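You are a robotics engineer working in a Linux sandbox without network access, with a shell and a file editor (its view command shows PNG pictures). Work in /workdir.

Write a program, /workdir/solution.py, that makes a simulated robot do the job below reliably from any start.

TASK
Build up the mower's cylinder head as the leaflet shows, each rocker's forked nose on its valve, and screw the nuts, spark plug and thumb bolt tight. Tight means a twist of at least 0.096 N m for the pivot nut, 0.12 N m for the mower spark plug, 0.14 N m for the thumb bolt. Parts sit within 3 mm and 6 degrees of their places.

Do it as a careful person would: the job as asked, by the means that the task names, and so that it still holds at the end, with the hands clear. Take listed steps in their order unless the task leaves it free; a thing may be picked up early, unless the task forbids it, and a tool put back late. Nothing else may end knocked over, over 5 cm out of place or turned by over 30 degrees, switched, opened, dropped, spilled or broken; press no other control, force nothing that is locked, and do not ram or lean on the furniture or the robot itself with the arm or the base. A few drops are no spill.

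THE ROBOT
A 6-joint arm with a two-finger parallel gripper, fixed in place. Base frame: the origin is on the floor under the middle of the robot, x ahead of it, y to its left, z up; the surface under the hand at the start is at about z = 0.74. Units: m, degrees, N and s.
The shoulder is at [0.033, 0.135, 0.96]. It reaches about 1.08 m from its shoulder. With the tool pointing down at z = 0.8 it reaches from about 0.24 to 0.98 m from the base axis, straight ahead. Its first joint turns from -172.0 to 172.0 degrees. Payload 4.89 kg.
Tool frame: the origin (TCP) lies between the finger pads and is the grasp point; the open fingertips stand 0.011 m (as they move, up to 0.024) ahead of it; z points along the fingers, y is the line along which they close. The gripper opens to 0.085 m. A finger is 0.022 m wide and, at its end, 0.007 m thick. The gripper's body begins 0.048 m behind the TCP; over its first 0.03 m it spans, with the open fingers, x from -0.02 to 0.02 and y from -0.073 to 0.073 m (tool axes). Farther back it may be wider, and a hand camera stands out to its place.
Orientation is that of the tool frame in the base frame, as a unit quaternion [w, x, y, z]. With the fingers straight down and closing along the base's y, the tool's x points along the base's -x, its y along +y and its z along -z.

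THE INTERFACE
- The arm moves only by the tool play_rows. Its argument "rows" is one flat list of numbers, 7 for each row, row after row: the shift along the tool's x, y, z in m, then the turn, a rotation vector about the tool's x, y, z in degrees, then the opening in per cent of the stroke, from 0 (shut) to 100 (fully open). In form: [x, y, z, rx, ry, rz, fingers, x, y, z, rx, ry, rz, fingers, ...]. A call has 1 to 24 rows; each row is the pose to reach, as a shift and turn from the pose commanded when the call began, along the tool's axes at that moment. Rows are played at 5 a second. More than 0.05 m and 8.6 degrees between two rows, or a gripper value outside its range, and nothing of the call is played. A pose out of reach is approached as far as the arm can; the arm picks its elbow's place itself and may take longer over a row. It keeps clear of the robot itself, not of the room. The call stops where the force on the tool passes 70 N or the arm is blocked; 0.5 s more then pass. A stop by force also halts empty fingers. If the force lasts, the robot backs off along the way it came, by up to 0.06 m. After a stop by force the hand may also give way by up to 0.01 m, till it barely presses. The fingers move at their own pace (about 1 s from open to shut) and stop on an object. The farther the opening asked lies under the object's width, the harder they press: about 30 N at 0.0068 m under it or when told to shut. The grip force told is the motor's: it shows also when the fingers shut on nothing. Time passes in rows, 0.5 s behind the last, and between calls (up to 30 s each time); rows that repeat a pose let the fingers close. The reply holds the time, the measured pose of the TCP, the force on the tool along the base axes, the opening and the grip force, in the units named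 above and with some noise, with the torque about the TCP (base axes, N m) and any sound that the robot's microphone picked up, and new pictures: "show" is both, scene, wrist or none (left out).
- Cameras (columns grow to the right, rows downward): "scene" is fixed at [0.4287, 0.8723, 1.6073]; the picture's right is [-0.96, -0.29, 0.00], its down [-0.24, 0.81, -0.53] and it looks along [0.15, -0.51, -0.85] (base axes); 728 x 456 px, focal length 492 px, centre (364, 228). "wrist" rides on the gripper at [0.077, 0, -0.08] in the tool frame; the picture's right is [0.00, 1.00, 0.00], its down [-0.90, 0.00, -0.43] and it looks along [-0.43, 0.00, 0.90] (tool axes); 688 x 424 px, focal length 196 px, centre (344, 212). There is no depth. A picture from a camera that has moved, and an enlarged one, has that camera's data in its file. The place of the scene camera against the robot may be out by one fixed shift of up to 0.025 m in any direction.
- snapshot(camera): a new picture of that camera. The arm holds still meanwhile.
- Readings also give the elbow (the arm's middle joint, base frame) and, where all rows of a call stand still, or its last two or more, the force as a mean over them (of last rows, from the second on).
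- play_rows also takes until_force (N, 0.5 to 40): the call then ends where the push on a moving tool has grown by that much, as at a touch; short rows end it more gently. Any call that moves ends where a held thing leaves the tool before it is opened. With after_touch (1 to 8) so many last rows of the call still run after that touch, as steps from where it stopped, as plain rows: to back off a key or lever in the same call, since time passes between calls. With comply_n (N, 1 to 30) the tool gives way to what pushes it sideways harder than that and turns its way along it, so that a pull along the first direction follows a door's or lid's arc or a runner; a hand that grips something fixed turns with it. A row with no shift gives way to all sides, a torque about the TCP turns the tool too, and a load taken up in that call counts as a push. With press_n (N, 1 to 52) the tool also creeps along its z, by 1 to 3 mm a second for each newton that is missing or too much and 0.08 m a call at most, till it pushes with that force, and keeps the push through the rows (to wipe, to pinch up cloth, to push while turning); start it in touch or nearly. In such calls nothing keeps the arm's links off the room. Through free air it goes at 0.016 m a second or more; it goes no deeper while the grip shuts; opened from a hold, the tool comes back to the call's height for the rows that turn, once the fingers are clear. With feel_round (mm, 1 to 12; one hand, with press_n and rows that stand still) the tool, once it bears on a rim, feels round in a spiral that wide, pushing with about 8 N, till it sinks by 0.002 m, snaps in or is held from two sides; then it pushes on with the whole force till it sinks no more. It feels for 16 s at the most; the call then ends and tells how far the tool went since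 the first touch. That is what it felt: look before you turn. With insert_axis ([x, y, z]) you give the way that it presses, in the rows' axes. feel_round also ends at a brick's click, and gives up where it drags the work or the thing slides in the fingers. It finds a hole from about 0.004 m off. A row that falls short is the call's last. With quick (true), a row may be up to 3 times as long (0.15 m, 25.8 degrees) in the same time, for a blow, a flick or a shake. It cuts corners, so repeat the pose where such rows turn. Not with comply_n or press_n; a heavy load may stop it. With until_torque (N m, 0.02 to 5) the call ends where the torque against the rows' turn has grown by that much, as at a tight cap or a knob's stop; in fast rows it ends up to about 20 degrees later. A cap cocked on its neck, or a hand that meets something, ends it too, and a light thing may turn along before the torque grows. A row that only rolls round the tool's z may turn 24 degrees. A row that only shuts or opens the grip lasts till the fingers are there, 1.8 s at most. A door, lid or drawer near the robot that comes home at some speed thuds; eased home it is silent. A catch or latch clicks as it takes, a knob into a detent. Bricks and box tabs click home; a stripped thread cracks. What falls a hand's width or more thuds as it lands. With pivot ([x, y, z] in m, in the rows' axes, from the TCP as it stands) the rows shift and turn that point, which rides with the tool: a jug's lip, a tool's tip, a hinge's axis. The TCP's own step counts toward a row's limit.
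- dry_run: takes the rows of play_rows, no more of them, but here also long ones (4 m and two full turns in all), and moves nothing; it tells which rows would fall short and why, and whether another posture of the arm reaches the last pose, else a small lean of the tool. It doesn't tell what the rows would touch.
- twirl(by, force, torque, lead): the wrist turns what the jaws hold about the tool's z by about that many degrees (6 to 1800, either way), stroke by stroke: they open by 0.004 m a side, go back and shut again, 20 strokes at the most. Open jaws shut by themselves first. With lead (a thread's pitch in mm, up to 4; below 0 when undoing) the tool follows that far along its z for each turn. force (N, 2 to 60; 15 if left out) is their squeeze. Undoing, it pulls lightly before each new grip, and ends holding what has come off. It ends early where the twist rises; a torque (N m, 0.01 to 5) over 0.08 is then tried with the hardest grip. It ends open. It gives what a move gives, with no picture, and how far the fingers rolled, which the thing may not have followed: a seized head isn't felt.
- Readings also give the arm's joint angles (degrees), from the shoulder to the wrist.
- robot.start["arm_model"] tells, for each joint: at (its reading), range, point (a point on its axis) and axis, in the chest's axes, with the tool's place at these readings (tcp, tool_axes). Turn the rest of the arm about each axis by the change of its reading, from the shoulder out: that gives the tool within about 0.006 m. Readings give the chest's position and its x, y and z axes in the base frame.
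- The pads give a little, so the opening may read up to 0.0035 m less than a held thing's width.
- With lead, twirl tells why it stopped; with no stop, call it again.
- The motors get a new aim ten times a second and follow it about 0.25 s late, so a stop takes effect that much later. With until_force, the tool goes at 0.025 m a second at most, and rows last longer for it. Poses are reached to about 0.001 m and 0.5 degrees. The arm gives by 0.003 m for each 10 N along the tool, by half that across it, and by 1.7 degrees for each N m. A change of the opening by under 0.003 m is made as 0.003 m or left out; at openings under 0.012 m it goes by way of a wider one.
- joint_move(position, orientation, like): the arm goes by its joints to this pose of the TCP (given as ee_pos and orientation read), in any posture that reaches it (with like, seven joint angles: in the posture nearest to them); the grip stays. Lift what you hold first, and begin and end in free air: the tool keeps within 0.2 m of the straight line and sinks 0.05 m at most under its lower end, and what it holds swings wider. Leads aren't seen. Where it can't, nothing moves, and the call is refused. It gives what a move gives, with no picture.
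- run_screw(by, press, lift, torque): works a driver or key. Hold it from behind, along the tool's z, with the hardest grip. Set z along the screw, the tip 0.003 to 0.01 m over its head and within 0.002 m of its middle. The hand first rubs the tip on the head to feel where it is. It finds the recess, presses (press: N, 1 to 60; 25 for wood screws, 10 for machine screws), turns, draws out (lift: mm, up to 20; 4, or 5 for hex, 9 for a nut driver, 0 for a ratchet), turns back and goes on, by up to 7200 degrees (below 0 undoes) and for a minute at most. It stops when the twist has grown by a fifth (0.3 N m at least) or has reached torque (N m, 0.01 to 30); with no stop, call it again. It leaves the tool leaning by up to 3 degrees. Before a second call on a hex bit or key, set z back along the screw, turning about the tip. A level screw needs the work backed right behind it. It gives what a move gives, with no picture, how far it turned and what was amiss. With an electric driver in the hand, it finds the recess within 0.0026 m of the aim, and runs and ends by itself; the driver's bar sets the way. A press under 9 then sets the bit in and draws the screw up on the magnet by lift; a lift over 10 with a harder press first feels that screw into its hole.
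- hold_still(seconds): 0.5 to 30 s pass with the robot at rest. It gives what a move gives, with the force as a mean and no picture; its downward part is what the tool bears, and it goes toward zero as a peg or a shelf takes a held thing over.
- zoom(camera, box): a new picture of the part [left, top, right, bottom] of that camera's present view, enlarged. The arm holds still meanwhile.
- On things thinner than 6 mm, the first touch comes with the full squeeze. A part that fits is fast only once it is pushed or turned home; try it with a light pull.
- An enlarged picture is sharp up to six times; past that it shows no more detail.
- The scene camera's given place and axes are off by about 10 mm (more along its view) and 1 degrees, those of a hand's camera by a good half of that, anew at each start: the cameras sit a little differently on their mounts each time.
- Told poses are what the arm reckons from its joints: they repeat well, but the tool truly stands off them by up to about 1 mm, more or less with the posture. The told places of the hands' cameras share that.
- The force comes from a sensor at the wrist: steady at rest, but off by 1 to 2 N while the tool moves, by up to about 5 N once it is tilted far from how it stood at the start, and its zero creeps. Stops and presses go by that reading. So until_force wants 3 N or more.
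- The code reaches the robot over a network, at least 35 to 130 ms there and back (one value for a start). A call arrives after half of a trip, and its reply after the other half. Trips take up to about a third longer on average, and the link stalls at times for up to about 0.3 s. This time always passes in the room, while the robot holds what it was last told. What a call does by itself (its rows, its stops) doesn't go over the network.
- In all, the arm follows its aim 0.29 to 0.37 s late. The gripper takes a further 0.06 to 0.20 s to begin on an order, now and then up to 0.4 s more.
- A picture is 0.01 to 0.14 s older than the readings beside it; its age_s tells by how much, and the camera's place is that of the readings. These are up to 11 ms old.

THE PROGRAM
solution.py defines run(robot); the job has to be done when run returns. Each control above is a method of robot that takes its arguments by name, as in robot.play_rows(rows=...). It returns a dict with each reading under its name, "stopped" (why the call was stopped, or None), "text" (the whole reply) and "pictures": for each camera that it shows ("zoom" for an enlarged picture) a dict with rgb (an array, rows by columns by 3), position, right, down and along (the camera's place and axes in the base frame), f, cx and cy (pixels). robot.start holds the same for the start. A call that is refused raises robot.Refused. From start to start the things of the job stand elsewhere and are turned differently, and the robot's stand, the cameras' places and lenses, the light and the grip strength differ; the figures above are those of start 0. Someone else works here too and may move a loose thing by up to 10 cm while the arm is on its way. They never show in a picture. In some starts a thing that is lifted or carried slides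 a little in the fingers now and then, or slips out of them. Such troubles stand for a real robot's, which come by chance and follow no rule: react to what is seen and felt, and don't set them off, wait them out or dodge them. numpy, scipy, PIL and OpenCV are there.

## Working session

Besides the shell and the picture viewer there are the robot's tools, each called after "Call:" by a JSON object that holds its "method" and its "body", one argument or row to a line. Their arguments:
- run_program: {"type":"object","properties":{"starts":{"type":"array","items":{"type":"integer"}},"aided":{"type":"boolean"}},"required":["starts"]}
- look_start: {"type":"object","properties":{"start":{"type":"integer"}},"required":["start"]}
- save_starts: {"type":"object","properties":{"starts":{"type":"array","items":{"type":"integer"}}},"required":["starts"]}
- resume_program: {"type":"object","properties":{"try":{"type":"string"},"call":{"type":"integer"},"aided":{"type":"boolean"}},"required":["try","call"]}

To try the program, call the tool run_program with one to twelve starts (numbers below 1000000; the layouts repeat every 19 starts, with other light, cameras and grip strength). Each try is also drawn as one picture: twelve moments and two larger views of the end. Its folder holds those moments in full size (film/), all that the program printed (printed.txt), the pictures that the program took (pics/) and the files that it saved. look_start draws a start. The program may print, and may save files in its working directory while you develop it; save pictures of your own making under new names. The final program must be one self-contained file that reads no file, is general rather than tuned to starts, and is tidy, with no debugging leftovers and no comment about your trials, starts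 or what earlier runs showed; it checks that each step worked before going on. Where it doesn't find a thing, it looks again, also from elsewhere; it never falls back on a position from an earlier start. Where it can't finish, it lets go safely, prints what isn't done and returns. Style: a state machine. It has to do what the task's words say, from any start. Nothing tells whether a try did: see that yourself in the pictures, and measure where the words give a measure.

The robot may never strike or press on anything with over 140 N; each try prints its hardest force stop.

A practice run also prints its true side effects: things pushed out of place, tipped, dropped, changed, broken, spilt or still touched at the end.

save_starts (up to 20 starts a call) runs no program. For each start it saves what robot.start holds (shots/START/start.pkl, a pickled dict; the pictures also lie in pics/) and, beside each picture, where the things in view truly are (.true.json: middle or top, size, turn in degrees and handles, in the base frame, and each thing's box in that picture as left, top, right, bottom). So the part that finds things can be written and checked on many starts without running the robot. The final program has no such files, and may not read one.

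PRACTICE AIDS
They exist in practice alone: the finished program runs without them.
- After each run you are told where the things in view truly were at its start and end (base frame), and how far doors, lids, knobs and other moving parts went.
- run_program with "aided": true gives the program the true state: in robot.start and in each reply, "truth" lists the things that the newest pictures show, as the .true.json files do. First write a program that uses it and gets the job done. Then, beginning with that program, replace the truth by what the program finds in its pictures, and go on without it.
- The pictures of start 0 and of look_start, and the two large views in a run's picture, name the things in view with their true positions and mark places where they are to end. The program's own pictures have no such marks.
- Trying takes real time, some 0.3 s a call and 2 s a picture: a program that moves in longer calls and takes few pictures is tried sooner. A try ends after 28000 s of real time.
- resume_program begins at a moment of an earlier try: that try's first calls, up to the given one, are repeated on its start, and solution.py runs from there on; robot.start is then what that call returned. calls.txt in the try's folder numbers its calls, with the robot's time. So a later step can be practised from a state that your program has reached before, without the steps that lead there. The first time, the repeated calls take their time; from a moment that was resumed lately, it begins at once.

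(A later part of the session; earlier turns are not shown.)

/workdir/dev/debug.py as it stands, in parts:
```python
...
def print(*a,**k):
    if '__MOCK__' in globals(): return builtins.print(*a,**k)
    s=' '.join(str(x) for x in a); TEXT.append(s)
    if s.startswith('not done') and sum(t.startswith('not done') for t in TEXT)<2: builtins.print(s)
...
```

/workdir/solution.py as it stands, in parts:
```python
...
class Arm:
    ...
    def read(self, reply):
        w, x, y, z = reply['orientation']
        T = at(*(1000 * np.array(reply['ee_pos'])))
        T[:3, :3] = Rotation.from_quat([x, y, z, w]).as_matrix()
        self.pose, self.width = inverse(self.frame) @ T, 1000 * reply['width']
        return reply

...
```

View /workdir/v/a.png

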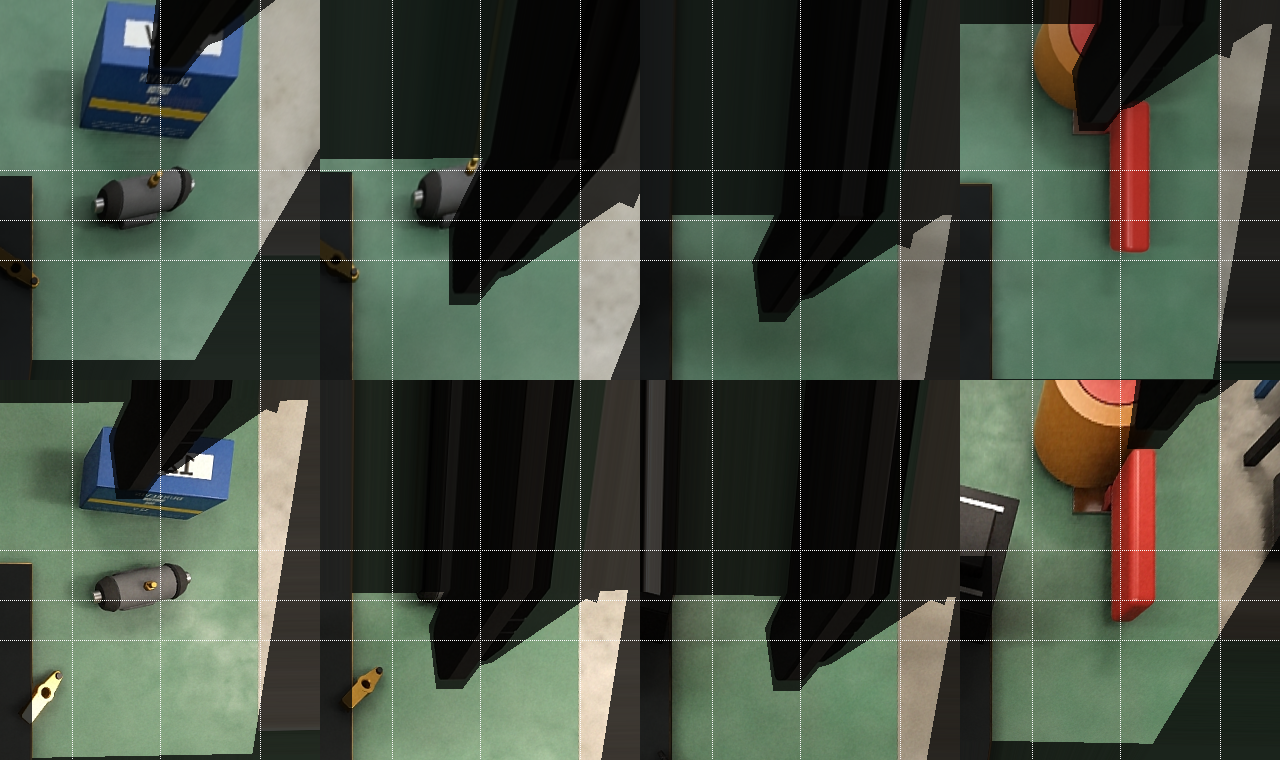

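```bash
cd /workdir && cmp solution.py dev/final_v4.py && echo same && wc -l solution.py && python3 -c "
import ast,sys
t=ast.parse(open('solution.py').read())
print([n.name for n in t.body if isinstance(n,(ast.FunctionDef,ast.ClassDef))][-12:])
" && grep -nE "open\(|pickle|truth|np\.load|imread|imwrite|\.save\(|TODO|DEBUG|debug|start [0-9]+|trial" solution.py | head -20; ls -d */ | head -40
```

```text
same
2177 solution.py
['pointing', 'Cell', 'grasps_of', 'outermost', 'tilt_cost', 'crowding', 'Planner', 'least_score', 'between_pads', 'levelled', 'Job', 'run']
dev/
pics/
runs/
shots/
src/
start0/
tools/
v/
```

```bash
cd /workdir && ls runs | tail -5; d=$(ls -d runs/*027* | head -20); echo "$d"; for f in $(find runs -path '*027*' -name printed.txt | sort); do echo "== $f"; tail -n 14 $f | cut -c1-170; done
```

```text
027_start331
027_start332
027_start333
027_start334
027_start335
runs/027_start324
runs/027_start325
runs/027_start326
runs/027_start327
runs/027_start328
runs/027_start329
runs/027_start330
runs/027_start331
runs/027_start332
runs/027_start333
runs/027_start334
runs/027_start335
== runs/027_start324/printed.txt
done: gasket
done: push rod
done: push rod
done: rocker
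done: rocker
done: nut
done: nut
done: spark plug
done: cover
done: thumb bolt
== runs/027_start325/printed.txt
done: gasket
done: push rod
done: push rod
done: rocker
done: rocker
done: nut
done: nut
done: spark plug
done: cover
done: thumb bolt
== runs/027_start326/printed.txt
done: gasket
done: push rod
done: push rod
done: rocker
pick: the fingers met something 3 mm too early
done: rocker
done: nut
done: nut
done: spark plug
done: cover
done: thumb bolt
== runs/027_start327/printed.txt
done: gasket
done: push rod
pick: the push rod slipped out
done: push rod
pick: the rocker slipped out
done: rocker
done: rocker
done: nut
locate: the nut is not where it was
pick: the nut slipped out
done: nut
done: spark plug
done: cover
done: thumb bolt
== runs/027_start328/printed.txt
insert: the arm was stopped on its way
done: gasket
done: push rod
done: push rod
locate: the rocker is not where it was
done: rocker
done: rocker
done: nut
done: nut
done: spark plug
insert: the arm was stopped on its way
done: cover
insert: the arm was stopped on its way
not done: thumb bolt
== runs/027_start329/printed.txt
done: gasket
done: push rod
done: push rod
done: rocker
done: rocker
done: nut
done: nut
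done: spark plug
done: cover
done: thumb bolt
== runs/027_start330/printed.txt
done: gasket
done: push rod
done: push rod
done: rocker
done: rocker
done: nut
done: nut
done: spark plug
pick: the fingers did not close on the cover
done: cover
done: thumb bolt
== runs/027_start331/printed.txt
done: gasket
done: push rod
done: push rod
done: rocker
done: rocker
done: nut
done: nut
done: spark plug
done: cover
done: thumb bolt
== runs/027_start332/printed.txt
done: gasket
done: push rod
done: push rod
done: rocker
done: rocker
done: nut
done: nut
done: spark plug
done: cover
done: thumb bolt
== runs/027_start333/printed.txt
done: gasket
done: push rod
done: push rod
done: rocker
done: rocker
set_down: the arm was stopped on its way
set_down: the arm was stopped on its way
done: nut
pick: the nut slipped out
done: nut
done: spark plug
locate: the cover is not where it was
done: cover
done: thumb bolt
== runs/027_start334/printed.txt
done: gasket
done: push rod
done: push rod
done: rocker
done: rocker
done: nut
done: nut
done: spark plug
done: cover
done: thumb bolt
== runs/027_start335/printed.txt
done: push rod
done: push rod
done: rocker
locate: the rocker is not where it was
done: rocker
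set_down: the arm was stopped on its way
insert: the arm was stopped on its way
done: nut
done: nut
done: spark plug
insert: the arm was stopped on its way
done: cover
set_down: the arm was stopped on its way
done: thumb bolt
```

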